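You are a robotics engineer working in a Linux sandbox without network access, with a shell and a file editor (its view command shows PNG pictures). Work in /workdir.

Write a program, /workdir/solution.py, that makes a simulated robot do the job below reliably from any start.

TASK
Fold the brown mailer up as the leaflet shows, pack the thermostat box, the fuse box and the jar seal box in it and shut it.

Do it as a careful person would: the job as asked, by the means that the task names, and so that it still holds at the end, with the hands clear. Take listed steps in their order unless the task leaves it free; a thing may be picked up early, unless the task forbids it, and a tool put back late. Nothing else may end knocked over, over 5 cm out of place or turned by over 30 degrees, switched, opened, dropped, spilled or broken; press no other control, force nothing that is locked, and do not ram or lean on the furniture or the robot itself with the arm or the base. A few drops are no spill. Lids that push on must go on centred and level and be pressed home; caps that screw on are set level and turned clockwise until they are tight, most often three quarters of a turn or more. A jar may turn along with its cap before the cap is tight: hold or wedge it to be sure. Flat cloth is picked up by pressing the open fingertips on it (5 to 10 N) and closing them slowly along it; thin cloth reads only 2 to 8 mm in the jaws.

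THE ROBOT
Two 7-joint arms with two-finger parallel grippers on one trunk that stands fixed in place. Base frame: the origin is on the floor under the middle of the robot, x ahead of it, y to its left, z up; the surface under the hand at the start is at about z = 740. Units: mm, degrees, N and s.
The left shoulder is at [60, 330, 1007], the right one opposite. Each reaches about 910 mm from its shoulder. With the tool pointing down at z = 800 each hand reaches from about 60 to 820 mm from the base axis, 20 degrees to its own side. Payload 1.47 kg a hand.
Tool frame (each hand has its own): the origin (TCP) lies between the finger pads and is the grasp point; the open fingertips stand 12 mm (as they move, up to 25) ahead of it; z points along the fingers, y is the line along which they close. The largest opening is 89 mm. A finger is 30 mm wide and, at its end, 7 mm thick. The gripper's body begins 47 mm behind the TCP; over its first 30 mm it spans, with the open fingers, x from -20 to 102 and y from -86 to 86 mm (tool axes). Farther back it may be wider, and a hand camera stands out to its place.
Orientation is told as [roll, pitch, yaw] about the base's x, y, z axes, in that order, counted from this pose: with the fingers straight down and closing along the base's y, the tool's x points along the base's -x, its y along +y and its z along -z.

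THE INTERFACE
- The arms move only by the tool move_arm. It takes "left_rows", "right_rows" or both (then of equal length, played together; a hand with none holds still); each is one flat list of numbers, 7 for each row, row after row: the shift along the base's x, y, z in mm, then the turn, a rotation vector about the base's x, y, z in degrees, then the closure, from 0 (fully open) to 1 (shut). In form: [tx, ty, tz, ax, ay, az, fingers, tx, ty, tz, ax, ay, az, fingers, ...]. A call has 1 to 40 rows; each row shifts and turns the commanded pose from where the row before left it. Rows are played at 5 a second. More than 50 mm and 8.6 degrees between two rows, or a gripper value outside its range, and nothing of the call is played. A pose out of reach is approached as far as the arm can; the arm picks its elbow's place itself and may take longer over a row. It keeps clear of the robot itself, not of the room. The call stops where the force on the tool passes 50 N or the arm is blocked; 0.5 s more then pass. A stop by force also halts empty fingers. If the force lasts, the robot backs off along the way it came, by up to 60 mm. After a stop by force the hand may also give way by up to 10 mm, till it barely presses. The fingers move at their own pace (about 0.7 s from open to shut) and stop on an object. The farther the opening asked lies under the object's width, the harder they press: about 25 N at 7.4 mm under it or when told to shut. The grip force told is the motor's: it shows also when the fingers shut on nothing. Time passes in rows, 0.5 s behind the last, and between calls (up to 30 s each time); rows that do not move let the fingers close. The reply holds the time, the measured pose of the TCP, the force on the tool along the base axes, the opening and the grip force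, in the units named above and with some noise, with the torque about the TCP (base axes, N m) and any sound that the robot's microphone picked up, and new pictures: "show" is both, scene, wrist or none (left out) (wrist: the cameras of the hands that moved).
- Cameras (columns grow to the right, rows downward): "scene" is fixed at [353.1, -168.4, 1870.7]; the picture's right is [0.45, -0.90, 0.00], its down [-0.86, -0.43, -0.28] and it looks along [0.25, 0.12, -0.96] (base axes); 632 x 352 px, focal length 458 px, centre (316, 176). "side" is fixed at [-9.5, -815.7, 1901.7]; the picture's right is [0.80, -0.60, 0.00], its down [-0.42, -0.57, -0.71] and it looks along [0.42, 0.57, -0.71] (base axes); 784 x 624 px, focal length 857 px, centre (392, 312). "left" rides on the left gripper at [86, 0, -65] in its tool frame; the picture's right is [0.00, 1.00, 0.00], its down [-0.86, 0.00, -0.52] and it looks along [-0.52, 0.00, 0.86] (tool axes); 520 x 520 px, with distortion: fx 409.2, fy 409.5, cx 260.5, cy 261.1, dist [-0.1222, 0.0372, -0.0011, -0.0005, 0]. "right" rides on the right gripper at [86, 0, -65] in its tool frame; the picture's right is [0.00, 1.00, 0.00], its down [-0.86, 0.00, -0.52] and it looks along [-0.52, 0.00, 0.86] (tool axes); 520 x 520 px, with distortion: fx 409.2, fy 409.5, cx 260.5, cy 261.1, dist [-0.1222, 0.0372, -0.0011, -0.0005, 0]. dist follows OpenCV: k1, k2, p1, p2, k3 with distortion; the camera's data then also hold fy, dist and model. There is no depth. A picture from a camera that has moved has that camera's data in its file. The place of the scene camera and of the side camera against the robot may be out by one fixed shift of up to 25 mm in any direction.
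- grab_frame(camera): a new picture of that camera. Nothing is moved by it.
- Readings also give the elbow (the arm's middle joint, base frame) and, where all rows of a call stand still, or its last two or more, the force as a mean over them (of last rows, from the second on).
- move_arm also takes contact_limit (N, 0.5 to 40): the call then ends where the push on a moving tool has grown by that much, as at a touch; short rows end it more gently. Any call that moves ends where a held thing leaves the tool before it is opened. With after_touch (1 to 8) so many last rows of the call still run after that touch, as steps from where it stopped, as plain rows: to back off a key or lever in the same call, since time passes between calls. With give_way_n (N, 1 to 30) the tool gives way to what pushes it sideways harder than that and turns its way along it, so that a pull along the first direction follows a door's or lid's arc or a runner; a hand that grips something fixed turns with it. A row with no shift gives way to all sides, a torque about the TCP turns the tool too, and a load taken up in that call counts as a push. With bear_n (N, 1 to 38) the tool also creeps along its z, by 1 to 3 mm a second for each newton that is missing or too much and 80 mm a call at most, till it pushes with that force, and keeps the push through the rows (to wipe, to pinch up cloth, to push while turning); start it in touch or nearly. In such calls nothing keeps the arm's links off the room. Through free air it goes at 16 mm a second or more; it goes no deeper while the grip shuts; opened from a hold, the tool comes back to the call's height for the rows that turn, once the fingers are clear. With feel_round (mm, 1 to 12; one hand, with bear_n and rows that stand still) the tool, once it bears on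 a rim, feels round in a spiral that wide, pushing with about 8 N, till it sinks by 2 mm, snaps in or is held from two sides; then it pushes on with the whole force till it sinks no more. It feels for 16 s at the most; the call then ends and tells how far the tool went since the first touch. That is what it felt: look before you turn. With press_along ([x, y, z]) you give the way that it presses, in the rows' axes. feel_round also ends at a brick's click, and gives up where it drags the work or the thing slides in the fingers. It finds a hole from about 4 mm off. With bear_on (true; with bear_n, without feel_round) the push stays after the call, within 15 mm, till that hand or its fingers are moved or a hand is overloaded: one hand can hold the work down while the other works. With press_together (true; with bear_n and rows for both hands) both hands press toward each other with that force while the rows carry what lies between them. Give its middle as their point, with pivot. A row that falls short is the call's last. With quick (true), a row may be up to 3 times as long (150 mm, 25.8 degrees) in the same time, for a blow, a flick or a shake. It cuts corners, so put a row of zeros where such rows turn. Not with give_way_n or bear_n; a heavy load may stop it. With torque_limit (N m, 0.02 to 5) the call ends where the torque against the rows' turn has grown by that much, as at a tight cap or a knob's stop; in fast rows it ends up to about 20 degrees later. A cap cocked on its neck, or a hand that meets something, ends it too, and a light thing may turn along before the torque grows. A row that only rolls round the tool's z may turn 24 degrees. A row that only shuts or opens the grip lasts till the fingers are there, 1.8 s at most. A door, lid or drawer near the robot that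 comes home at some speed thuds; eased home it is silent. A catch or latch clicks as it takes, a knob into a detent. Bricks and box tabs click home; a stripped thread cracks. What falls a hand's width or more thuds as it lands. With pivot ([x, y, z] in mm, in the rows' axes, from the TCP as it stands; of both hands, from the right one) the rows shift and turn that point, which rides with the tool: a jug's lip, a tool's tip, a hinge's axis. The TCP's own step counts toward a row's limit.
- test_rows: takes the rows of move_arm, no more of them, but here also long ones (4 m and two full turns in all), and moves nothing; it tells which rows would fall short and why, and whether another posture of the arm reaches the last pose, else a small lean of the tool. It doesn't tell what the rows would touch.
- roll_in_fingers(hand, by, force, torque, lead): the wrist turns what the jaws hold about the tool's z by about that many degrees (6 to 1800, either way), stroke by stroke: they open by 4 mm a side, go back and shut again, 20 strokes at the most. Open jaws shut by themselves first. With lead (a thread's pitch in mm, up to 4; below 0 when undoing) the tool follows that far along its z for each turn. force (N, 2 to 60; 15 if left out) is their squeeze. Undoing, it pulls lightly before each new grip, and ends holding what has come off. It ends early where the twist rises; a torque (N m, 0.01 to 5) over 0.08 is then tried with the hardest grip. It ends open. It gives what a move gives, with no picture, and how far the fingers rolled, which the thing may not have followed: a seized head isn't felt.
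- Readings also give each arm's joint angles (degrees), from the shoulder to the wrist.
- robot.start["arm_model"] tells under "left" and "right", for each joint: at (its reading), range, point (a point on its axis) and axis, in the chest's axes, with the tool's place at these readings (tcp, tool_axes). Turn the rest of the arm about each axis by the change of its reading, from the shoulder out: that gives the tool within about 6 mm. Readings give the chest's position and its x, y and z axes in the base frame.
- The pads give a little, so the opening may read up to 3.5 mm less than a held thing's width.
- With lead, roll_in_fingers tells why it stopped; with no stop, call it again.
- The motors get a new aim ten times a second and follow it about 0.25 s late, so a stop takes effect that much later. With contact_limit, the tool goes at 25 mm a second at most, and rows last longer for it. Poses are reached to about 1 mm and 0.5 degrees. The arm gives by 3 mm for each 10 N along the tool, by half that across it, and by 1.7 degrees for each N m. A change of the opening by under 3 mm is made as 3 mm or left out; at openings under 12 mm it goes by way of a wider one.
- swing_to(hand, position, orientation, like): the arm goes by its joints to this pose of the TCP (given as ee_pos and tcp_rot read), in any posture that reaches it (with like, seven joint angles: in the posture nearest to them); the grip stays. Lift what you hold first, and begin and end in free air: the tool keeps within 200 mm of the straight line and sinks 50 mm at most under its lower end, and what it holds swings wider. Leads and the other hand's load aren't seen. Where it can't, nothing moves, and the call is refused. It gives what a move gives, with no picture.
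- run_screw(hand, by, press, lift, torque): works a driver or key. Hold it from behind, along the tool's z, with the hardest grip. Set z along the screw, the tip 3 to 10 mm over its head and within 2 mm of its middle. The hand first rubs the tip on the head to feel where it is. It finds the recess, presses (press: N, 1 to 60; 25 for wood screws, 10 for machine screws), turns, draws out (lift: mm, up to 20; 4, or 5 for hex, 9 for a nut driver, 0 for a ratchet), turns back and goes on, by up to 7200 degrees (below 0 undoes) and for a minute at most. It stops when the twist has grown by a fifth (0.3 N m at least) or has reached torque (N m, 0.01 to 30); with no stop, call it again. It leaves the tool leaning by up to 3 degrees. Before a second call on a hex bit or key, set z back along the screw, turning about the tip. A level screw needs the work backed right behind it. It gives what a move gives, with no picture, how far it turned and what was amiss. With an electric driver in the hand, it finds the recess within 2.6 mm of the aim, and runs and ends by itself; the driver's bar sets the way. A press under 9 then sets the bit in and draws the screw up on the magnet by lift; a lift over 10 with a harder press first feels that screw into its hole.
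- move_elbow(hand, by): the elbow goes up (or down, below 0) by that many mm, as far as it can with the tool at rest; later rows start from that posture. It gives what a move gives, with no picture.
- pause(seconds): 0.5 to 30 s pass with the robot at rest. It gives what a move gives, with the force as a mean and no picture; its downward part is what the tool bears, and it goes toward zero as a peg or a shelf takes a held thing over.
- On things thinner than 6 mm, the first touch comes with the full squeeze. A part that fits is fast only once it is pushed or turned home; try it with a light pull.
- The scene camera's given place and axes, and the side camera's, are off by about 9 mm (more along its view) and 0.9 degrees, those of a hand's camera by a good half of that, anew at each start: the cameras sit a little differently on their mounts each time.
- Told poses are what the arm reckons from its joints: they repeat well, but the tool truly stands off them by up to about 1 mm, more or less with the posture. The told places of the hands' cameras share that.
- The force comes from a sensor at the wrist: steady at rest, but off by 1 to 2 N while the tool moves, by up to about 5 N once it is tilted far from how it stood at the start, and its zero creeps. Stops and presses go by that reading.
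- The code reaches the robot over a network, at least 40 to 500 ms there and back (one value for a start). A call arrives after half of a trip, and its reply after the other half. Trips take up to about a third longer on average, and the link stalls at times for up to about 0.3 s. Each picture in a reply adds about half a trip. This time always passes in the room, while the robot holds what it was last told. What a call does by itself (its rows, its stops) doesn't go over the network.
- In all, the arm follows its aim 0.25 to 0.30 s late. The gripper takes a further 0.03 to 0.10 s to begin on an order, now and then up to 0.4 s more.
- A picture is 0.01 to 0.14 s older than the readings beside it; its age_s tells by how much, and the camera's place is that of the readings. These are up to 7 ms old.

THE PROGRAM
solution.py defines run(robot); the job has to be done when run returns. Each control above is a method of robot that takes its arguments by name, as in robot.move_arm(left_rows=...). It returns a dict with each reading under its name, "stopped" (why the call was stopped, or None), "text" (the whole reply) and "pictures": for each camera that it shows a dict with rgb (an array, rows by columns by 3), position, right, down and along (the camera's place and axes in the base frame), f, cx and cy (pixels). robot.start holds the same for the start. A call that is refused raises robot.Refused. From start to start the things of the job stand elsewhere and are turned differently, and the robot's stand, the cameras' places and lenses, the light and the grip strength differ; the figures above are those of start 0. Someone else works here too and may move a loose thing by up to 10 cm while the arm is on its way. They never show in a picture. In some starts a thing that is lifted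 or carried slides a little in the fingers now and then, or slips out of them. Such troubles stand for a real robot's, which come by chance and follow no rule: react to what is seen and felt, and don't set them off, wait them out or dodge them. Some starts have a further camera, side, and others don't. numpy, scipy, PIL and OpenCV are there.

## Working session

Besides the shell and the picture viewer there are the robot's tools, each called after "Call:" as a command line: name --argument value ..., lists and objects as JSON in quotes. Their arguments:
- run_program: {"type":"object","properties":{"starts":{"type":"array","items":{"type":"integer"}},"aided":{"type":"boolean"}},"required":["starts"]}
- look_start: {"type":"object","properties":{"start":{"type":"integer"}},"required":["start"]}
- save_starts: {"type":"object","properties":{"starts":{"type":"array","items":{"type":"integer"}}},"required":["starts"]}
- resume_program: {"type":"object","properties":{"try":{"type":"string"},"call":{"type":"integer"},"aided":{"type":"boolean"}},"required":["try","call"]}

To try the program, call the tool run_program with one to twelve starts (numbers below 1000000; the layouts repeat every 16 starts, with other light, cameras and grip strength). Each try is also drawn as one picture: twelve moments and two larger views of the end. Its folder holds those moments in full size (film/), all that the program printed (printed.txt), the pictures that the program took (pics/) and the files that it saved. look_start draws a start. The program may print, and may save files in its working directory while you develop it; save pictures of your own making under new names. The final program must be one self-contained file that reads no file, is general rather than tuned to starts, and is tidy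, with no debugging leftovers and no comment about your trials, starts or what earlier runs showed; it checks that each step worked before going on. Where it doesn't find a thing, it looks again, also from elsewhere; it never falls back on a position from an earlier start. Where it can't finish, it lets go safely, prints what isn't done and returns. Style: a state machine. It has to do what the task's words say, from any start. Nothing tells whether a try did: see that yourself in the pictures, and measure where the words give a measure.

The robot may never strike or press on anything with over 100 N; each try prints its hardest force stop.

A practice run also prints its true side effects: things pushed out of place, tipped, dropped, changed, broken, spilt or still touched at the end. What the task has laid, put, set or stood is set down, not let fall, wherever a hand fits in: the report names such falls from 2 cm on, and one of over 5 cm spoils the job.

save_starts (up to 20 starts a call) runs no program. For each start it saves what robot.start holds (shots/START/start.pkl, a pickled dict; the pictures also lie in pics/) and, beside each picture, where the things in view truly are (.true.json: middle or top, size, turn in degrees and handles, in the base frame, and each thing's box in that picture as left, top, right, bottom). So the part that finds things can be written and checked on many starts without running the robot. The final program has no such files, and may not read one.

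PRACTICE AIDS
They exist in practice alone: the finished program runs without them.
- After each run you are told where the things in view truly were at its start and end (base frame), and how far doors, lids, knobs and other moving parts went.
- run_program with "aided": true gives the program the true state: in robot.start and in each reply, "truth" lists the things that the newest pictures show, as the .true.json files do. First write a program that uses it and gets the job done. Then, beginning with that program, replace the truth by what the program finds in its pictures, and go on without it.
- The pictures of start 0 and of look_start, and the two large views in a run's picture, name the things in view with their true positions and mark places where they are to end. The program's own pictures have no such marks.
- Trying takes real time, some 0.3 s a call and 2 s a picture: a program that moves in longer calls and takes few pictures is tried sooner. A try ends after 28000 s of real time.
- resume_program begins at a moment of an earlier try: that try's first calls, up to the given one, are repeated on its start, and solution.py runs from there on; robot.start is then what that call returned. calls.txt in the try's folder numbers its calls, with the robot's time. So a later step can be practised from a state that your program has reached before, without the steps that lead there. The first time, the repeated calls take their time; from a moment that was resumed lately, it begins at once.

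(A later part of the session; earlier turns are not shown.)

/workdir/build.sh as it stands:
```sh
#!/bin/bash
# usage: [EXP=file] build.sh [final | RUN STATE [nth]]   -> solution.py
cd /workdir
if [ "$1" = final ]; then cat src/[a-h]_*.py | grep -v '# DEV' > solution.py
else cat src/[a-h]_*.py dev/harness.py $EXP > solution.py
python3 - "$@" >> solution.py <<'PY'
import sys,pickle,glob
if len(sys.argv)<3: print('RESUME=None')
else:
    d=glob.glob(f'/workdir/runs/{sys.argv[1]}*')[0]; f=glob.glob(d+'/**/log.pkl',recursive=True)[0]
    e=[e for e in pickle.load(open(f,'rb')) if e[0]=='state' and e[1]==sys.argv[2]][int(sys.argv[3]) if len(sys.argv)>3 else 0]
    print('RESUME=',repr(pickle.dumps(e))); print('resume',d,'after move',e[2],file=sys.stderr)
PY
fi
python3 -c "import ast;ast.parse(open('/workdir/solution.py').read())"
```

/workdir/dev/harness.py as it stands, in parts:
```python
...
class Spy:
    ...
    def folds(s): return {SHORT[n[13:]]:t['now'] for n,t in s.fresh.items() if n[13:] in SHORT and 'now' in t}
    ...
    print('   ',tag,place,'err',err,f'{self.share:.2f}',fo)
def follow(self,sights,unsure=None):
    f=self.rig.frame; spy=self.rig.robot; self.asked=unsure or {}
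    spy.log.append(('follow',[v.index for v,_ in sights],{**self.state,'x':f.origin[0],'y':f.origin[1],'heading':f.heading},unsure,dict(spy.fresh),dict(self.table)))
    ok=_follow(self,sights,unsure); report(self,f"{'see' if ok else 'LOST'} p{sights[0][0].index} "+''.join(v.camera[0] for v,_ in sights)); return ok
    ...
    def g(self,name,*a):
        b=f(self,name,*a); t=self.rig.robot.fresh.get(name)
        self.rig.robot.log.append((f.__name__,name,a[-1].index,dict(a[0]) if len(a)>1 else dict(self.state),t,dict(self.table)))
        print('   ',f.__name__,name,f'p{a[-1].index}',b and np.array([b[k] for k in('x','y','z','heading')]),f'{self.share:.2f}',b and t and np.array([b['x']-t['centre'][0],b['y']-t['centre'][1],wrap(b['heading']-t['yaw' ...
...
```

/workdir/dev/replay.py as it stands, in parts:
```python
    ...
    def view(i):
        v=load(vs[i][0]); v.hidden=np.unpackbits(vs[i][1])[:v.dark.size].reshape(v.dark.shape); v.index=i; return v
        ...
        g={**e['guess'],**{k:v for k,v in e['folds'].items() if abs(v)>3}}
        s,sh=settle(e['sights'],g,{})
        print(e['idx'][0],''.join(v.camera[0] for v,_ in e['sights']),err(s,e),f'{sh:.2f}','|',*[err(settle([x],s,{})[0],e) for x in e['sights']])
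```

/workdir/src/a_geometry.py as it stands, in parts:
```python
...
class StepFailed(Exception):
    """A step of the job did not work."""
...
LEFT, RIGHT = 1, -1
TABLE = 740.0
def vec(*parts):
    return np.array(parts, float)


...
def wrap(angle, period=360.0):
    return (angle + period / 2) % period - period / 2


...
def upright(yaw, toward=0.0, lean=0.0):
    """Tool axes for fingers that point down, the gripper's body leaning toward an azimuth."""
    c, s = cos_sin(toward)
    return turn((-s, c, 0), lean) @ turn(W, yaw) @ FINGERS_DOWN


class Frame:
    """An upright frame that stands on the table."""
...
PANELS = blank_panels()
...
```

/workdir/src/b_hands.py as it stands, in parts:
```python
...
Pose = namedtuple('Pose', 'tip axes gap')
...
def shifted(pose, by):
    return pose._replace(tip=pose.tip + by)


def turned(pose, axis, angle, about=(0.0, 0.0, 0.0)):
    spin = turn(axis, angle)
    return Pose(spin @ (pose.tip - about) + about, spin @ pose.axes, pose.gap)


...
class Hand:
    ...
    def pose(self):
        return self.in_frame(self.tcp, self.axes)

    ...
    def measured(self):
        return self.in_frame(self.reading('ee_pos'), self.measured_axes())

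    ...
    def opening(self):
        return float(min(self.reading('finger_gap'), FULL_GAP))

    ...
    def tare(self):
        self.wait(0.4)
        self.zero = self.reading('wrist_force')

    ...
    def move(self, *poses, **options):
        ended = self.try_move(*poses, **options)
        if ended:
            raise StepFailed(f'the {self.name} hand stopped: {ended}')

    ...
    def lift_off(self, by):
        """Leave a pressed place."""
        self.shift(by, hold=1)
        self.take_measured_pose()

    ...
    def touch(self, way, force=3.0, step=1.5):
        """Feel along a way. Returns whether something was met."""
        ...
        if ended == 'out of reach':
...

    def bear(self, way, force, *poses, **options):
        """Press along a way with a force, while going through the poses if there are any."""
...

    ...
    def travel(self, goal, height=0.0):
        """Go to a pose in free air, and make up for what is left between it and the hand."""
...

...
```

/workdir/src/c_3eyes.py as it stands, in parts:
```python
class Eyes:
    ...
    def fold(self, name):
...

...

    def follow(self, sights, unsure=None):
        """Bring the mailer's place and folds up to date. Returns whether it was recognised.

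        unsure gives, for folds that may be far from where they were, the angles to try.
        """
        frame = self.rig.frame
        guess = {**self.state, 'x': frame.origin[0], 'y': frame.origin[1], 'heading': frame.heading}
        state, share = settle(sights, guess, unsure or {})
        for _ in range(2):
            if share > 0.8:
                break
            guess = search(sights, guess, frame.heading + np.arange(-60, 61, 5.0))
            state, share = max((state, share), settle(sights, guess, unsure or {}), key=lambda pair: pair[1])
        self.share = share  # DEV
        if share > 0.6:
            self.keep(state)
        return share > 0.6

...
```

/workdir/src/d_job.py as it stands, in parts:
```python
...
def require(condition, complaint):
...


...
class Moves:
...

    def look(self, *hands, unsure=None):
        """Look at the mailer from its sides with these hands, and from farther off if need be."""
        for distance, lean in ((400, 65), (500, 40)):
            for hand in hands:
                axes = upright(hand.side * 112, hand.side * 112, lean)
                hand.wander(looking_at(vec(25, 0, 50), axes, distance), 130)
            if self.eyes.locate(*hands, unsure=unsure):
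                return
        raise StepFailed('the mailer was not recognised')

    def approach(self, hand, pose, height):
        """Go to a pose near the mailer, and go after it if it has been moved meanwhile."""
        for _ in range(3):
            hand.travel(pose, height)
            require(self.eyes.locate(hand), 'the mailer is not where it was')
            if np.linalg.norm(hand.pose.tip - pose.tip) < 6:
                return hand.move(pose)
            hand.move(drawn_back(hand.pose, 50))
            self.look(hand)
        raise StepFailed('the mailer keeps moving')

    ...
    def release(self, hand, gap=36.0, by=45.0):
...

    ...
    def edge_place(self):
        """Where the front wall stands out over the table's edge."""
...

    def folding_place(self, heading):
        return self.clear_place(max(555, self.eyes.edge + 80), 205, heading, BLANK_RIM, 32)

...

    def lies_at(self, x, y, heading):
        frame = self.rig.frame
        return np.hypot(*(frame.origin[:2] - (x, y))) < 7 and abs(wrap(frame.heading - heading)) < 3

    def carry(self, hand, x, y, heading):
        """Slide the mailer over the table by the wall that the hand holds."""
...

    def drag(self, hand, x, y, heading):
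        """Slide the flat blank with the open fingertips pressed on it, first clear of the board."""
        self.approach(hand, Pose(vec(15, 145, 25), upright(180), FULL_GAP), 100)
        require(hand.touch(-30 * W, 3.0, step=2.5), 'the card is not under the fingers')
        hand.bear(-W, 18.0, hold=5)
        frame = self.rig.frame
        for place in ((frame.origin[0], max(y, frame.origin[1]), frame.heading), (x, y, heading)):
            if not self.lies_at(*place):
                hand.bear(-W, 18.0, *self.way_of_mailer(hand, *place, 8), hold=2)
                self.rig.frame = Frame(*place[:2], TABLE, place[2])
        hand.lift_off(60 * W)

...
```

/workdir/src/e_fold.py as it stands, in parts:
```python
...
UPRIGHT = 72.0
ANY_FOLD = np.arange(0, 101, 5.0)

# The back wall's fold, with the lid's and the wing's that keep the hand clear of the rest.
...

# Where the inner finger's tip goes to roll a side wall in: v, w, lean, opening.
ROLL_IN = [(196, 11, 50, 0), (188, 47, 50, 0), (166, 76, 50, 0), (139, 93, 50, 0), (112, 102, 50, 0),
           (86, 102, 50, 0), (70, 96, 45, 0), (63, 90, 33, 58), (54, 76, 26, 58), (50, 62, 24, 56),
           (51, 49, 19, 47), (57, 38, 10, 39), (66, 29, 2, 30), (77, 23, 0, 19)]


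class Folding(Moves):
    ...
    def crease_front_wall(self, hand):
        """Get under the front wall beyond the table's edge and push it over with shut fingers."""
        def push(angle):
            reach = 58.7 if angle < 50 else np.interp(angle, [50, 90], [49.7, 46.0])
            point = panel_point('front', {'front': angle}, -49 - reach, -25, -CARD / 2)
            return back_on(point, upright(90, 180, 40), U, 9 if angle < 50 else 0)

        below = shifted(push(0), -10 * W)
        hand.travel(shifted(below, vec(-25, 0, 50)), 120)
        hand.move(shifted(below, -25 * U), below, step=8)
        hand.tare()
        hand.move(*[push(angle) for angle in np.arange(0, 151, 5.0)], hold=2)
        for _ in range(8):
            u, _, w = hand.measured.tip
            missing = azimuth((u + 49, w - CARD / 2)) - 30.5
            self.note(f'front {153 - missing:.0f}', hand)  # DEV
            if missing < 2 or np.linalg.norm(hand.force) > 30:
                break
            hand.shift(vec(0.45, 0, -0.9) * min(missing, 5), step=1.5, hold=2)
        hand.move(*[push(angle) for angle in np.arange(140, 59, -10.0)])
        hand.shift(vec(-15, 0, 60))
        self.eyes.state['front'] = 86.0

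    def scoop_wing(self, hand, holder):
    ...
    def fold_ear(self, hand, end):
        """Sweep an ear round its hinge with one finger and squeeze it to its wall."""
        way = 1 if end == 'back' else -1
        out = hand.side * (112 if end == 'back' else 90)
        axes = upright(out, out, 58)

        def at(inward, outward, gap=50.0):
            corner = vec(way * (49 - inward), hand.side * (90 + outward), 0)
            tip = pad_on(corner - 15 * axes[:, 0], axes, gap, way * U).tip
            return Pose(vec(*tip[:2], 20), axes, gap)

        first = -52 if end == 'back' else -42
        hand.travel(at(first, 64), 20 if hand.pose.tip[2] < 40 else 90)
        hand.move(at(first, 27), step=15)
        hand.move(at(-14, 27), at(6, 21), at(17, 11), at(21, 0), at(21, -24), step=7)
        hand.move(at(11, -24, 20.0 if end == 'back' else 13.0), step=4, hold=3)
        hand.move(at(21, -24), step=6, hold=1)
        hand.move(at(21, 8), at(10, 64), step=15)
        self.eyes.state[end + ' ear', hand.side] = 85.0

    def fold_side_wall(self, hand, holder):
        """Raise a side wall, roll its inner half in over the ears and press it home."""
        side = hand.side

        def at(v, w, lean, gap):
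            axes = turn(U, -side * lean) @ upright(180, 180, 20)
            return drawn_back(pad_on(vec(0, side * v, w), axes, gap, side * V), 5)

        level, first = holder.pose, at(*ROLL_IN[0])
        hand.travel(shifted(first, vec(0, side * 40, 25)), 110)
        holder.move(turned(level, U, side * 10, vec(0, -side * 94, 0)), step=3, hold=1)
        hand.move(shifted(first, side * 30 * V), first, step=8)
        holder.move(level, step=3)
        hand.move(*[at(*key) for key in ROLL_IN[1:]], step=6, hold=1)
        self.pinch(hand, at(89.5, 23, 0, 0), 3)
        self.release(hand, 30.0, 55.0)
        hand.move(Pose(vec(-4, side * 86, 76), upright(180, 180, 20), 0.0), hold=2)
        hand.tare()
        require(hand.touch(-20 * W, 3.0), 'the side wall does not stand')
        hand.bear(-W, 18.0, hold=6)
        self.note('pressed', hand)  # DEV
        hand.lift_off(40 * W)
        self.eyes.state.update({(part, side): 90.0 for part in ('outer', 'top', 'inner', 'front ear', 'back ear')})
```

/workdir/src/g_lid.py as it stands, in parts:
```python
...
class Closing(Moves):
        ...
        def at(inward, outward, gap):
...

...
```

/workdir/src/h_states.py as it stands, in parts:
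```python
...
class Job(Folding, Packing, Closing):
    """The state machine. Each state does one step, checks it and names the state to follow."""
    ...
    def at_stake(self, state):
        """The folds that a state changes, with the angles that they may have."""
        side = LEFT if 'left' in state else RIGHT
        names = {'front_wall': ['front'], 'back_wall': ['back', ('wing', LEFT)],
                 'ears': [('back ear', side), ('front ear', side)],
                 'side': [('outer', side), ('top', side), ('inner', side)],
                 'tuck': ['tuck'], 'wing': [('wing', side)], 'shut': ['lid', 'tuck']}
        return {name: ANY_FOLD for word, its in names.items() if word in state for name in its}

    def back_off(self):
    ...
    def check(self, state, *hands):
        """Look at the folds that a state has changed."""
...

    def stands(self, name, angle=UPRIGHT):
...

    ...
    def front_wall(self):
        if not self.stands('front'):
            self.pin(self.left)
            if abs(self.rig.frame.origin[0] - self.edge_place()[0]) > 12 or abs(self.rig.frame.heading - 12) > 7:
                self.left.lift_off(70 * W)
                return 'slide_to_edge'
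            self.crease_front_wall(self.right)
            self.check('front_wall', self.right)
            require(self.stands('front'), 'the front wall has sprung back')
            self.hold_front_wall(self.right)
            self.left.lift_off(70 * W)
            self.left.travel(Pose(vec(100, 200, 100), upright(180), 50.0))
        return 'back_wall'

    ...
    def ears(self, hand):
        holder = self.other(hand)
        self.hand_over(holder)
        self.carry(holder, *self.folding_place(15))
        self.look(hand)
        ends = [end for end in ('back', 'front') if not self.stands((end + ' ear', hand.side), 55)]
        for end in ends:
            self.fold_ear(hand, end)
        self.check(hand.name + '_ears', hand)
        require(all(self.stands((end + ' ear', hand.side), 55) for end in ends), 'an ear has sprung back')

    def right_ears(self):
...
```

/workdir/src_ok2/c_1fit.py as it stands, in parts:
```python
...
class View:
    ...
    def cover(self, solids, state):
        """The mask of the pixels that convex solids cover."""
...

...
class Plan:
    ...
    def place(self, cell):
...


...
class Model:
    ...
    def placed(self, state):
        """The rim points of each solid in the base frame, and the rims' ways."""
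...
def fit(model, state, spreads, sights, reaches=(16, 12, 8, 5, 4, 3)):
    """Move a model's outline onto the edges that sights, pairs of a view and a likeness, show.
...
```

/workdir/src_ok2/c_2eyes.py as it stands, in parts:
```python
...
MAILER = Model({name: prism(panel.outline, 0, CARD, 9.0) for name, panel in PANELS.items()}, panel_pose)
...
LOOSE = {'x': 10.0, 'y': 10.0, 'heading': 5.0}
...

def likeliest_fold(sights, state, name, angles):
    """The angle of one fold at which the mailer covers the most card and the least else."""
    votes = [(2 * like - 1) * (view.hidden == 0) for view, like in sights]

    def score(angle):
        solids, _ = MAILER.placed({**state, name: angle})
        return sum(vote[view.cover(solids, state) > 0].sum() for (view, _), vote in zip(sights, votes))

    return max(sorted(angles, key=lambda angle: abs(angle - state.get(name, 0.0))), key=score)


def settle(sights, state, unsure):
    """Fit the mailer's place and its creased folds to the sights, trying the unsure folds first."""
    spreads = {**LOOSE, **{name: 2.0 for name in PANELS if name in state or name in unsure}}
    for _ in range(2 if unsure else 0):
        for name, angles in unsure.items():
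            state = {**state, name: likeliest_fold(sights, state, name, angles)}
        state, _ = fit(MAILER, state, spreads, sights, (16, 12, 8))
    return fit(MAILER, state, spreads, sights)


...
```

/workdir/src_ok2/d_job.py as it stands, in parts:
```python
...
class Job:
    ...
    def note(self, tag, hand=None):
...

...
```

Call:
resume_program --try "050_start0" --call 258 --aided true

```text
start 0: the program ran to its end; ended at 697 s after 53 calls; force stops 0; side effects: parcel front is still touched; picture: runs/055_start0/film.png
truly, at the start (base frame, mm): brown mailer middle [551.0, 137.0, 741.0], turned -112.0 degrees; thermostat box middle [724.0, -325.0, 758.0], turned -130.0 degrees; brown mailer inside top [555.0, 135.0, 743.0], turned -112.0 degrees; fuse box middle [663.0, -273.0, 758.0], turned -130.0 degrees; jar seal box middle [602.0, -222.0, 758.0], turned -130.0 degrees; brown mailer front wall middle [480.0, 166.0, 741.0], turned to 0.0 degrees (shut 90.0, open 0.0); brown mailer right front ear middle [438.0, 63.0, 741.0], turned to -0.0 degrees (shut 90.0, open 0.0); brown mailer left front ear middle [523.0, 268.0, 741.0], turned to -0.0 degrees (shut 90.0, open 0.0); brown mailer right outer wall middle [505.0, 23.0, 741.0], turned to -0.0 degrees (shut 90.0, open 0.0); brown mailer right wall top middle [493.0, -7.0, 741.0], turned to -0.0 degrees (shut 90.0, open 0.0); brown mailer left outer wall middle [598.0, 250.0, 741.0], turned to -0.0 degrees (shut 90.0, open 0.0); brown mailer back wall middle [624.0, 107.0, 741.0], turned to -0.0 degrees (shut 90.0, open 0.0); brown mailer right inner wall middle [481.0, -36.0, 741.0], turned to -0.0 degrees (shut 90.0, open 0.0); brown mailer left wall top middle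 [610.0, 280.0, 741.0], turned to -0.0 degrees (shut 90.0, open 0.0); brown mailer right back ear middle [580.0, 5.0, 741.0], turned to 0.0 degrees (shut 90.0, open 0.0); brown mailer left back ear middle [664.0, 210.0, 741.0], turned to 0.0 degrees (shut 90.0, open 0.0)
truly, at the end (base frame, mm): brown mailer middle [559.0, 203.0, 743.0], turned -76.0 degrees; thermostat box middle [724.0, -325.0, 758.0], turned -130.0 degrees; brown mailer inside top [563.0, 204.0, 745.0], turned -76.0 degrees; fuse box middle [663.0, -273.0, 758.0], turned -130.0 degrees; jar seal box middle [602.0, -222.0, 758.0], turned -130.0 degrees; brown mailer front wall middle [511.0, 192.0, 772.0], turned to 89.3 degrees (shut 90.0, open 0.0); brown mailer right wall top middle [580.0, 116.0, 802.0], turned to 94.4 degrees (shut 90.0, open 0.0); brown mailer left front ear middle [510.0, 284.0, 770.0], turned to 89.4 degrees (shut 90.0, open 0.0); brown mailer right lid wing middle [630.0, 116.0, 850.0], turned to 1.0 degrees (shut 90.0, open 0.0); brown mailer left wall top middle [537.0, 291.0, 800.0], turned to 94.2 degrees (shut 90.0, open 0.0); brown mailer left inner wall middle [538.0, 287.0, 771.0], turned to 85.1 degrees (shut 90.0, open 0.0); brown mailer left outer wall middle [536.0, 294.0, 771.0], turned to 89.5 degrees (shut 90.0, open 0.0); brown mailer right inner wall middle [579.0, 120.0, 774.0], turned to 84.9 degrees (shut 90.0, open 0.0); brown mailer right outer wall middle [581.0, 113.0, 774.0], turned to 89.5 degrees (shut 90.0, open 0.0); brown mailer right front ear middle [553.0, 109.0, 772.0], turned to 89.4 degrees (shut 90.0, open 0.0); brown mailer right back ear middle [607.0, 123.0, 772.0], turned to 89.4 degrees (shut 90.0, open 0.0)
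truly, parts that move: brown mailer front wall turns from 90 (shut) to 0 (open) degrees: 0 at the start, 0 to 90.4 on the way, 89.3 at the end; brown mailer right front ear turns from 90 (shut) to 0 (open) degrees: -0 at the start, -0 to 90 on the way, 89.4 at the end; brown mailer left front ear turns from 90 (shut) to 0 (open) degrees: -0 at the start, -0 to 89.4 on the way, 89.4 at the end; brown mailer right outer wall turns from 90 (shut) to 0 (open) degrees: -0 at the start, -0 to 90.4 on the way, 89.5 at the end; brown mailer right wall top turns from 90 (shut) to 0 (open) degrees: -0 at the start, -0 to 99.1 on the way, 94.4 at the end; brown mailer left outer wall turns from 90 (shut) to 0 (open) degrees: -0 at the start, -0 to 89.5 on the way, 89.5 at the end; brown mailer back wall turns from 90 (shut) to 0 (open) degrees: -0 at the start, -0 to 88.6 on the way, 88.6 at the end; brown mailer right inner wall turns from 90 (shut) to 0 (open) degrees: -0 at the start, -0 to 110.4 on the way, 84.9 at the end
STATE right_side t=607 #258 
    see p1 sl [558.7 203.   13.6] err [ 0.7 -0.  -0.4] 0.95 eRF=22/85 LT=60/94 LI=90/85
pinch t=626 #267 l [-50.1  29.6  31.3] F [ 0.5 -1.   0.3] gap 2.7 
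    see p3 sr [557.7 206.5  13.2] err [-0.3  3.5 -0.8] 0.96 eRF=22/85 eRB=92/82 LT=60/94 LI=90/85
(66, 29, 2, 33) F [-0.9 -1.7  4.7] gap 33.4 folds [90.0, 99.1, 41.7, 89.5, 89.5, 89.0, None] [559.0, 205.0, 742.0] []
(77, 26, 0, 22) F [-1.1 -1.3  6.2] gap 22.0 folds [90.0, 99.0, 58.0, 89.5, 89.5, 88.8, None] [559.0, 204.0, 742.0] []
pinch F [0.1 0.2 5.9] gap 18.6 folds [89.2, 93.3, 68.7, 89.4, 89.4, 88.7, None] [559.0, 204.0, 742.0] []
wait F [ 0.1 -0.   6.1] gap 18.6 folds [89.2, 92.8, 69.4, 89.4, 89.4, 88.7, None] [559.0, 204.0, 742.0] []
roll 6 F [-1.3 -3.5  7. ] gap 12.5 folds [89.4, 71.9, 102.4, 89.4, 89.4, 88.7, None] [560.0, 205.0, 742.0] []
roll 12 F [-1.1 -2.9  8.5] gap 13.7 folds [89.5, 66.3, 106.5, 89.4, 89.4, 88.7, None] [560.0, 205.0, 743.0] []
back F [-1.7 -4.4  6.9] gap 9.9 folds [90.0, 69.7, 110.4, 89.5, 89.5, 88.6, None] [559.0, 206.0, 742.0] []
free F [ 0.3 -0.5 -0.1] gap 30.4 folds [89.6, 78.0, 101.2, 89.4, 89.4, 90.4, None] [559.0, 202.0, 745.0] []
pressed F [-0.7  1.3 -0.7] gap 0.0 folds [89.5, 94.4, 84.9, 89.4, 89.4, 89.3, None] [559.0, 203.0, 743.0] ['heard: click']
STATE slide_to_boxes t=696 #311 ['heard: click']
The mailer is folded, packed and shut.
```

```bash
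cd /workdir
cat v/cal.py | head -40
```

```text
import sys,time; sys.path.insert(0,'dev')
from lab import *
def tone(views,state):
    ins,out=[],[]
    for v in views:
        m=v.cover(MAILER.placed(state)[0],state)
        ring=(cv2.dilate(m,np.ones((41,41),np.uint8))>m)&~v.hidden
        ins.append(v.colour[(m>0)&~v.hidden]); out.append(v.colour[ring])
    a,b=np.median(np.vstack(ins),0),np.vstack(out)
    b=np.median(b[b[:,0]<a[0]-0.2],0)
    return b,a[0]-b[0]
def calib(run,verbose=True):
    st=int(run.split('start')[1]); r,T=shot(st%16)
    files=sorted(f for f in glob.glob(f'runs/{run}/pics/*.png') if '/000_' not in f)
    views=[load(f) for f in files]
    v=views[-1]; state=dict(x=600,y=180,z=740,heading=0)
    col,known=Plan((450,-100),(900,500),740,8.).colours(v,state)
    table=np.percentile(col[known],35,axis=0); table[1]=np.median(col[known][:,1])
    like=card_likeness(v,table)
    s=search([(v,like)],state,np.arange(-180,180,6.),(250,-400),(1100,800))
    s,share=fit(MAILER,s,dict(x=20,y=20,heading=8),[(v,like)],(8,6,4,3))
    tones={c:tone([w for w in views if w.camera==c],s) for c in ('left','right','scene')}
    sights=[(w,card_likeness(w,*tones[w.camera])) for w in views]
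    t0=time.time()
    s=search(sights[:-1],s,s['heading']+np.arange(-2,3,2.),(s['x']-330,s['y']-330),(s['x']+330,s['y']+330))
    sp=dict(x=20,y=20,heading=3)
    for c in ('left','right'): sp.update({(c,i):4 if i<3 else 0.5 for i in range(6)})
    s,share=fit(MAILER,s,sp,sights[:-1])
    s2,share2=fit(MAILER,s,{('scene',i):15 if i<3 else 0.7 for i in range(6)},sights[-1:],(20,14,8,5,4,3))
    m=T['brown mailer']
    if verbose:
        print(run,np.array([s['x']-m['centre'][0],s['y']-m['centre'][1],s['z']-740,s['heading']-m['yaw']-90]),round(share,2),round(share2,2),round(time.time()-t0,2),{c:round(float(t[1]),2) for c,t in tones.items()})
        for c in tones: print('   ',c,np.round([s2[c,i] for i in range(6)],2).tolist())
    return s2,sights,tones,T
if __name__=='__main__':
    for run in ['049_start1','049_start6','049_start13','049_start4']: s,sights,_,_=calib(run)
    out=[overlay(v,MAILER,s,l) for v,l in sights[:6]]
    cv2.imwrite('v/a.png',np.vstack([np.hstack(out[:3]),np.hstack(out[3:])]))
```

View /workdir/runs/050_start0/film.png

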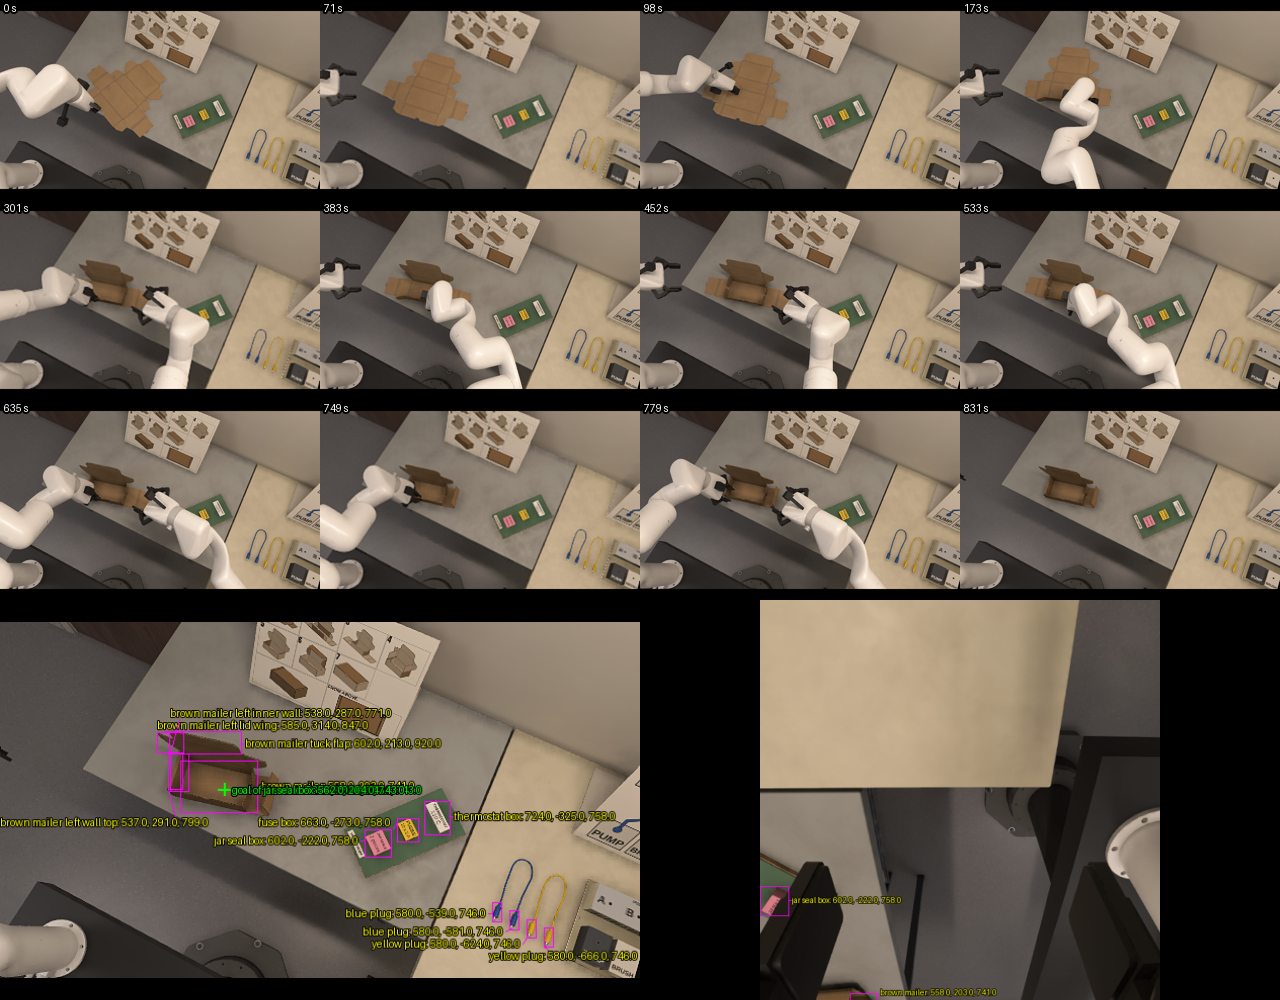

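```bash
cd /workdir && python3 - <<'E'
def sub(f,a,b):
    s=open(f).read(); assert s.count(a)==1,(f,a,s.count(a)); open(f,'w').write(s.replace(a,b))
f='src/c_2eyes.py'
sub(f,'''def likeliest_fold(sights, state, name, angles):
    """The angle of one fold at which the mailer covers the most card and the least else."""
    votes = [(2 * like - 1) * (view.hidden == 0) for view, like in sights]

    def score(angle):
        solids, _ = MAILER.placed({**state, name: angle})
        return sum(vote[view.cover(solids, state) > 0].sum() for (view, _), vote in zip(sights, votes))

    return max(sorted(angles, key=lambda angle: abs(angle - state.get(name, 0.0))), key=score)
''','''def likeliest(sights, state, choices):
    """The state with that choice of folds at which the mailer covers most card and least else."""
    votes = [(2 * like - 1) * (view.hidden == 0) for view, like in sights]

    def change(folds):
        return sum(abs(angle - state.get(name, 0.0)) for name, angle in folds.items())

    def score(folds):
        solids, _ = MAILER.placed({**state, **folds})
        covered = sum(vote[view.cover(solids, state) > 0].sum() for (view, _), vote in zip(sights, votes))
        return covered - change(folds)

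    return {**state, **max(choices, key=score)}
''')
sub(f,'''    spreads = {**LOOSE, **{name: 2.0 for name in PANELS if name in state or name in unsure}}
    for _ in range(2 if unsure else 0):
        for name, angles in unsure.items():
            state = {**state, name: likeliest_fold(sights, state, name, angles)}
        state, _ = fit(MAILER, state, spreads, sights, (16, 12, 8))
    return fit(MAILER, state, spreads, sights)
''','''    def spreads():
        return {**LOOSE, **{name: 2.0 for name in PANELS if name in state}}

    for _ in range(2 if unsure else 0):
        for choices in unsure:
            state = likeliest(sights, state, choices)
        state, _ = fit(MAILER, state, spreads(), sights, (16, 12, 8))
    return fit(MAILER, state, spreads(), sights)
''')
f='src/c_3eyes.py'
sub(f,"def follow(self, sights, unsure=None):","def follow(self, sights, unsure=()):")
sub(f,"unsure gives, for folds that may be far from where they were, the angles to try.","unsure holds, for each part that may be far from where it was, the sets of folds to try.")
s=open(f).read().replace("unsure or {}","unsure"); open(f,'w').write(s)
f='src/d_job.py'
sub(f,"unsure=None","unsure=()")
sub(f,'''    def lies_at(self, x, y, heading):
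        frame = self.rig.frame
        return np.hypot(*(frame.origin[:2] - (x, y))) < 7 and abs(wrap(frame.heading - heading)) < 3
''','''    def lies_at(self, x, y, heading, within=7.0):
        frame = self.rig.frame
        return (np.hypot(*(frame.origin[:2] - (x, y))) < within
                and abs(wrap(frame.heading - heading)) < within / 2)
''')
sub(f,'''                self.rig.frame = Frame(*place[:2], TABLE, place[2])
''','''                lag = (hand.pose.tip - hand.measured.tip) * (U + V)
                hand.bear(-W, 18.0, shifted(hand.pose, lag), hold=2)
                self.rig.frame = Frame(*place[:2], TABLE, place[2])
''')
sub(f,"self.eyes.edge + 80), 205","self.eyes.edge + 66), 205")
f='src/e_fold.py'
sub(f,"ANY_FOLD = np.arange(0, 101, 5.0)\n","")
sub(f,'''# Where the inner finger's tip goes to roll a side wall in: v, w, lean, opening.
ROLL_IN = [(196, 11, 50, 0), (188, 47, 50, 0), (166, 76, 50, 0), (139, 93, 50, 0), (112, 102, 50, 0),
           (86, 102, 50, 0), (70, 96, 45, 0), (63, 90, 33, 58), (54, 76, 26, 58), (50, 62, 24, 56),
           (51, 49, 19, 47), (57, 38, 10, 39), (66, 29, 2, 30), (77, 23, 0, 19)]
''','''# Where the inner finger's tip goes to raise a straight side wall or a curled one, and then to
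# roll it in: v, w, lean, opening.
RAISE_STRAIGHT = [(196, 11, 50, 0), (188, 47, 50, 0), (166, 76, 50, 0), (139, 93, 50, 0), (112, 102, 50, 0),
                  (86, 102, 50, 0), (70, 96, 45, 0), (63, 90, 33, 58)]
RAISE_CURLED = [(150, 80, 50, 70), (100, 80, 45, 70), (66, 79, 35, 66)]
ROLL_IN = [(55, 76, 26, 60), (51, 62, 24, 58), (52, 49, 19, 50), (58, 38, 10, 42), (67, 29, 2, 33),
           (78, 26, 0, 22)]

# The folds of a side wall's outer half, top and inner half: flat, raised, curled and home.
SIDE_PARTS = 'outer', 'top', 'inner'
SIDE_FOLDS = [(0, 0, 0), (25, 0, 0), (47, 0, 0), (49, 30, 3), (51, 57, 37), (90, 94, 85)]
''')
sub(f,"        self.eyes.state['front'] = 86.0\n","        self.eyes.state.update({'front': 86.0, ('front ear', LEFT): -18.0, ('front ear', RIGHT): -18.0})\n")
sub(f,'''at(21, 0), at(21, -24), step=7)
''','''at(21, 0), step=7, hold=4)
        bent = hand.force
        hand.move(at(21, -24), step=7)
''')
sub(f,'''        hand.move(at(21, 8), at(10, 64), step=15)
''','''        hand.move(at(21, 8), at(10, 64), step=15, hold=4)
        print('   ear', end, bent - hand.force)  # DEV
        require(np.linalg.norm(bent - hand.force) > 0.0, f'the {end} ear was not felt')
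''')
a=open(f).read(); i=a.index("        level, first = holder.pose, at(*ROLL_IN[0])")
a=a[:i]+'''        if self.eyes.fold(('top', side)) > 45:
            raising = RAISE_CURLED
            hand.travel(at(*raising[0]), 110)
        else:
            raising = RAISE_STRAIGHT
            level, first = holder.pose, at(*raising[0])
            hand.travel(shifted(first, vec(0, side * 40, 25)), 110)
            holder.move(turned(level, U, side * 10, vec(0, -side * 94, 0)), step=3, hold=1)
            hand.move(shifted(first, side * 30 * V), first, step=8)
            holder.move(level, step=3)
        hand.move(*[at(*key) for key in raising[1:] + ROLL_IN], step=6, hold=1)
        shut = at(90, 26, 0, 0)
        hand.move(shut, step=4, hold=3)
        for _ in range(3):
            # Rolling the jaws lifts the inner half, so that its tab slides on over the bottom.
            hand.move(turned(shut, U, -side * 10, vec(0, side * 95, 26)), step=3, hold=2)
            hand.move(shut, step=3, hold=2)
            self.note('rolled', hand)  # DEV
            if hand.opening < 12:
                break
        require(6 < hand.opening < 12, 'the inner wall does not lie against the outer one')
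        self.release(hand, 30.0, 55.0)
        self.eyes.state.update({(part, side): 90.0 for part in SIDE_PARTS + ('front ear', 'back ear')})

    def lock_side_wall(self, hand):
        """Press a rolled side wall down, so that its tab goes into the slot of the bottom."""
        hand.move(Pose(vec(-4, hand.side * 86, 76), upright(180, 180, 20), 0.0), hold=2)
        hand.tare()
        require(hand.touch(-20 * W, 3.0), 'the side wall does not stand')
        hand.bear(-W, 18.0, hold=6)
        self.note('pressed', hand)  # DEV
        hand.lift_off(40 * W)
'''
a=a.replace('"""Raise a side wall, roll its inner half in over the ears and press it home."""','"""Raise a side wall and roll its inner half in over the ears."""')
open(f,'w').write(a)
f='src/h_states.py'
sub(f,'''        """The folds that a state changes, with the angles that they may have."""
        side = LEFT if 'left' in state else RIGHT
        names = {'front_wall': ['front'], 'back_wall': ['back', ('wing', LEFT)],
                 'ears': [('back ear', side), ('front ear', side)],
                 'side': [('outer', side), ('top', side), ('inner', side)],
                 'tuck': ['tuck'], 'wing': [('wing', side)], 'shut': ['lid', 'tuck']}
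        return {name: ANY_FOLD for word, its in names.items() if word in state for name in its}
''','''        """For each part that a state folds, the sets of folds that it may have."""
        side = LEFT if 'left' in state else RIGHT
        if state.endswith('_side'):
            return [[{(part, side): fold for part, fold in zip(SIDE_PARTS, folds)} for folds in SIDE_FOLDS]]
        names = {'front_wall': ['front'], 'back_wall': ['back', ('wing', LEFT)], 'tuck': ['tuck'],
                 'wing': [('wing', side)], 'shut': ['lid', 'tuck']}
        return [[{name: fold} for fold in np.arange(-10, 101, 5.0)]
                for word, its in names.items() if word in state for name in its]
''')
sub(f,'''        for _ in range(3):
            if self.lies_at(*self.edge_place()):
                return 'front_wall'
            self.drag(self.left, *self.edge_place())
            self.look(self.left)
        raise StepFailed("the blank does not follow to the table's edge")
''','''        for within in (6, 6, 9):
            if self.lies_at(*self.edge_place(), within):
                break
            self.drag(self.left, *self.edge_place())
            self.look(self.left)
        require(self.lies_at(*self.edge_place(), 12), "the blank does not follow to the table's edge")
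        return 'front_wall'
''')
sub(f,"if abs(self.rig.frame.origin[0] - self.edge_place()[0]) > 12 or abs(self.rig.frame.heading - 12) > 7:","if not self.lies_at(*self.edge_place(), 15):")
sub(f,'''        ends = [end for end in ('back', 'front') if not self.stands((end + ' ear', hand.side), 55)]
        for end in ends:
            self.fold_ear(hand, end)
        self.check(hand.name + '_ears', hand)
        require(all(self.stands((end + ' ear', hand.side), 55) for end in ends), 'an ear has sprung back')
''','''        for end in ('back', 'front'):
            if not self.stands((end + ' ear', hand.side), 55):
                self.fold_ear(hand, end)
''')
sub(f,'''            self.carry(holder, *self.folding_place(15))
            self.look(hand)
        self.fold_side_wall(hand, holder)
''','''            self.carry(holder, *self.folding_place(15))
        self.look(hand)
        self.fold_side_wall(hand, holder)
        self.lock_side_wall(hand)
''')
f='dev/harness.py'
sub(f,"def follow(self,sights,unsure=None):","def follow(self,sights,unsure=()):")
sub(f,"self.asked=unsure or {}","self.asked={n for g in unsure for n in g[0]}")
E
sed -i "s/settle(e\['sights'\],g,{})/settle(e['sights'],g,())/; s/settle(\[x\],s,{})/settle([x],s,())/" dev/replay.py; cat src/f_pack.py src/g_lid.py
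```

```text
# ---------------------------------------------------------------------------------- packing

def grip_height(lean):
    """How high over a small box's foot the middle of the fingertips takes it."""
    return 5 + 15 * cos_sin(lean)[1]


class Packing(Moves):
    """Bring the small boxes into the tray with the right hand."""

    def foot(self, box):
        return self.rig.frame.from_base(frame_of(box).origin)

    def view_from_above(self, place):
        """The right hand's view of a place, taken from over the mailer's height."""
        toward = azimuth(self.rig.frame.from_base(self.right.shoulder) - place)
        self.right.wander(looking_at(place, upright(toward, toward, 28), 385), 240)
        return self.eyes.view('right')

    def find_boxes(self, names):
        board = self.eyes.board.middle if self.eyes.board else vec(650, -170, TABLE)
        view = self.view_from_above(self.rig.frame.from_base(board))
        return {name: self.eyes.spot(name, view) or self.search_box(name) for name in names}

    def search_box(self, name):
        """Look for a small box with the scene camera, and along the way to the tray."""
        self.park(self.right)
        scene = self.eyes.view('scene')
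        self.eyes.find_board(scene)
        box = self.eyes.spot(name, scene)
        for place in ([self.foot(box)] if box else []) + [vec(0, -240, 0), vec(0, 0, 0)]:
            box = self.eyes.spot(name, self.view_from_above(place))
            if box:
                return box
        raise StepFailed(f'the {name} was not found')

    def in_tray(self, box):
        u, v, _ = self.foot(box)
        return abs(u) < 47 and abs(v) < 85

    def plan_grip(self, name, box):
        """A grip that the arm reaches, across the box or else by its ends, with its lean."""
        hand, kind, foot = self.right, ITEMS[name], self.foot(box)
        mailer = self.rig.frame.from_base(np.vstack(MAILER.placed(self.eyes.state)[0]))
        outward = azimuth(foot - self.rig.frame.from_base(hand.shoulder))
        for across, ways in ((True, [(0, 12), (0, 18), (180, 10), (0, 25)]),
                             (False, [(0, 12), (0, 24), (0, 32), (0, 38), (180, 10)])):
            yaw = outward + wrap(box['heading'] - self.rig.frame.heading + 90 * (not across) - outward, 180)
            gap = min((kind.width if across else kind.length) + 22, FULL_GAP)
            for spin, lean in ways:
                grip = Pose(foot + grip_height(lean) * W, upright(yaw + spin, yaw + spin + 180, lean), gap)
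                above = shifted(grip, 60 * W)
                if not meets(grip, mailer) and not meets(above, mailer) and hand.reaches(hand.way_to(above, 90) + [grip]):
                    return grip, lean, across
        raise StepFailed(f'the {name} is out of reach')

    def pick(self, name, box):
        """Take a small box. Returns the grip's lean and whether it is across the box."""
        hand, kind = self.right, ITEMS[name]
        for _ in range(3):
            grip, lean, across = self.plan_grip(name, box)
            hand.travel(shifted(grip, 60 * W), 90)
            seen = self.eyes.refine(name, box, self.eyes.view('right'))
            if seen and np.linalg.norm(self.foot(seen) - self.foot(box)) < 7:
                break
            box = self.find_boxes([name])[name]
        else:
            raise StepFailed(f'the {name} keeps moving')
        grip, width = shifted(grip, (self.foot(seen) - self.foot(box)) * (U + V)), kind.width if across else kind.length
        hand.tare()
        hand.move(shifted(grip, 60 * W), shifted(grip, 22 * W))
        hand.move(grip, step=4, contact_limit=5.0)
        hand.move(grip._replace(gap=width - 5), hold=3)
        self.note('gripped', hand)  # DEV
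        require(abs(hand.opening - width) < 3.5, f'the {name} is not in the fingers')
        hand.holds = width
        hand.shift(32 * W, step=10)
        return lean, across

    def set_down(self, at):
        """Lower what the right hand holds until it rests, there or higher up, and let go."""
        hand = self.right
        hand.tare()
        landed = hand.touch(at.tip - 5 * W - hand.pose.tip, 3.0, step=2.5)
        self.note('down', hand)  # DEV
        require(landed and abs(hand.opening - hand.holds) < 3.5, 'the small box was not set down')
        width, hand.holds = hand.holds, 0
        hand.set_gap(width + 5)
        hand.lift_off(80 * W)

    def bring_nearer(self, lean, others):
        """Set the held box down on the board's nearest free place."""
        hand, board = self.right, self.eyes.board
        spots = Frame(*board.middle, board.heading).to_base([(k, 0, 0) for k in np.arange(-90, 91, 10.0)])
        free = [spot for spot in spots if all(np.linalg.norm(spot - other) > 70 for other in others)]
        spot = min(free, key=lambda place: np.linalg.norm(place - hand.shoulder))
        at = hand.pose._replace(tip=self.rig.frame.from_base(spot) + grip_height(lean) * W)
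        hand.travel(shifted(at, 32 * W))
        self.set_down(at)

    def put_in(self, name, lean):
        """Carry the held box low over the table, lift it over the side wall and set it down."""
        hand = self.right
        aside = vec(-30, -255, max(hand.pose.tip[2], 50))
        hand.move(hand.pose._replace(tip=aside), step=30)
        hand.travel(Pose(aside, upright(0, 180, lean), hand.gap))
        require(self.eyes.locate(self.left), 'the mailer is not where it was')
        at = Pose(vec(3, ITEMS[name].slot, CARD + grip_height(lean)), upright(0, 180, lean), hand.gap)
        over = shifted(at, 72 * W)
        hand.move(at._replace(tip=vec(-20, -160, aside[2])), over._replace(tip=vec(-10, -140, over.tip[2])),
                  over, step=30, hold=1)
        self.note('over', hand, True)  # DEV
        self.set_down(at)


# ---------------------------------------------------------------------------------- the lid

class Closing(Moves):
    """Bend the lid's flaps and lead them into the tray."""

    def lid_folds(self, **others):
        return {'back': self.eyes.fold('back'), 'lid': self.eyes.fold('lid'), **others}

    def crease_tuck(self, hand):
        """Pinch the end of the tuck flap and roll it round its hinge."""
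        def grip(fold, gap=0.0):
            folds = self.lid_folds(tuck=fold)
            axes = turn(W, hand.side * 72) @ upright(180 + 90 * hand.side, 0, 90)
            return Pose(panel_point('tuck', folds, 228, hand.side * 56), panel_pose('tuck', folds)[0] @ axes, gap)

        first = self.eyes.fold('tuck')
        hand.travel(drawn_back(grip(first, 46.0), 60), 190)
        hand.move(grip(first, 46.0), step=12)
        self.pinch(hand, grip(first))
        hand.move(*[grip(fold) for fold in np.linspace(first, 125, 21)], hold=2)
        hand.move(*[grip(fold) for fold in np.arange(117, 70, -7.5)], hold=1)
        self.release(hand, 24.0, 95.0)
        self.eyes.state['tuck'] = 66.0

    def fold_wing(self, hand):
        """Sweep a wing round its hinge with the shut fingers, then squeeze it to the lid."""
        folds = self.lid_folds()
        axes = turn(V, 90 - folds['back'] - folds['lid']) @ upright(hand.side * 90, hand.side * 90, 75)

        def at(inward, outward, gap):
            return pad_on(panel_point('lid', folds, 161, hand.side * (81 + outward), inward), axes, gap, U)

        sweep = (-12, 34), (10, 30), (26, 19), (32, 3), (30, -12), (22, -26)
        hand.travel(at(-34, 85, 0.0), 130)
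        hand.move(at(-34, 34, 0.0), step=15)
        hand.move(*[at(*place, 0.0) for place in sweep], step=7, hold=1)
        hand.move(at(30, 0, 0.0), at(28, 32, 0.0), at(28, 32, 56.0), step=12, hold=2)
        hand.move(at(30, 0, 56.0), at(28, -24, 56.0), step=7)
        hand.move(at(9, -24, 10.5), step=4, hold=3)
        self.note('wing squeezed', hand)  # DEV
        hand.move(at(26, -24, 50.0), step=6, hold=1)
        hand.move(at(26, 8, 50.0), at(20, 70, 50.0), step=15)
        self.eyes.state['wing', hand.side] = 88.0

    def lead_lid_in(self, hand):
        """Take the lid and the bent tuck flap between the fingertips and lead the flap in."""
        def on_lid(lid, behind):
            return panel_point('lid', {'back': 90, 'lid': lid}, 202.5 - behind, 0, -CARD / 2)

        def wedge(lid):
            lean = min(lid, np.interp(lid, [10, 66], [10, 22]))
            halves = np.radians([lid - lean, 53 - lid + lean])
            depth = 31 * np.cos(halves[1])
            gap = np.sum(depth * np.tan(halves) + CARD / 2 / np.cos(halves))
            return pad_on(on_lid(lid, depth / np.cos(halves[0])), upright(90, 180, lean), gap, -U)

        first = self.eyes.fold('lid') + self.eyes.fold('back') - 90
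        closed = wedge(first)
        wide = shifted(closed._replace(gap=54.0), -2 * U)
        self.approach(hand, drawn_back(wide, 55), 230)
        hand.move(drawn_back(wide, -10), step=6)
        hand.move(pad_on(on_lid(first, 27), closed.axes, 14.0, -U), step=4, hold=3)
        self.note('tuck squeezed', hand)  # DEV
        hand.move(pad_on(on_lid(first, 24), closed.axes, 30.0, -U), closed, step=4, hold=2)
        hand.move(*[wedge(lid) for lid in np.linspace(first, 56, 20)[1:]], hold=1)
        self.note('56', hand, True)  # DEV
        hand.move(*[wedge(lid) for lid in np.linspace(56, 66, 5)[1:]], hold=1)
        self.note('66', hand, True)  # DEV
        hand.move(*[pad_on(on_lid(67, 40), upright(90, 180, lean), gap, -U)
                    for lean, gap in ((16, 46), (8, 54), (0, 64))], hold=1)
        hand.move(*[pad_on(on_lid(lid, 40), upright(90), 64.0, -U) for lid in np.linspace(67, 88, 9)[1:]], hold=1)
        hand.move(Pose(on_lid(88, 25), upright(90), 0.0), step=4, hold=2)
        hand.bear(-W, 12.0, hold=8)
        self.note('lid pressed', hand)  # DEV
        hand.lift_off(60 * W)
        self.eyes.state.update({'lid': 90.0, 'tuck': 90.0})
```

```bash
cd /workdir && cat > dev/exp_retry.py <<'E'

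_run=Job.run
def _retry(self,state):
    self.eyes.state.update({('top',1):94.,('front ear',-1):85.,('back ear',-1):85.})
    self.look(self.left,self.right,unsure=self.at_stake(state)); _run(self,state)
Job.run=_retry
E
./build.sh && python3 dev/fake.py 0 2>&1 | tail -5 | cut -c1-200; EXP=dev/exp_retry.py ./build.sh 050_start0 right_side 1
```

```text
   ear front [0. 0. 0.]
   ear back [0. 0. 0.]
   ear front [0. 0. 0.]
The mailer is folded, packed and shut.
0 t 717 places [517 200  12] [555 205  15] [570 115   3] [('jar ', 12, True), ('fuse', 12, True), ('ther', 12, True)]resume /workdir/runs/050_start0 after move 284
```

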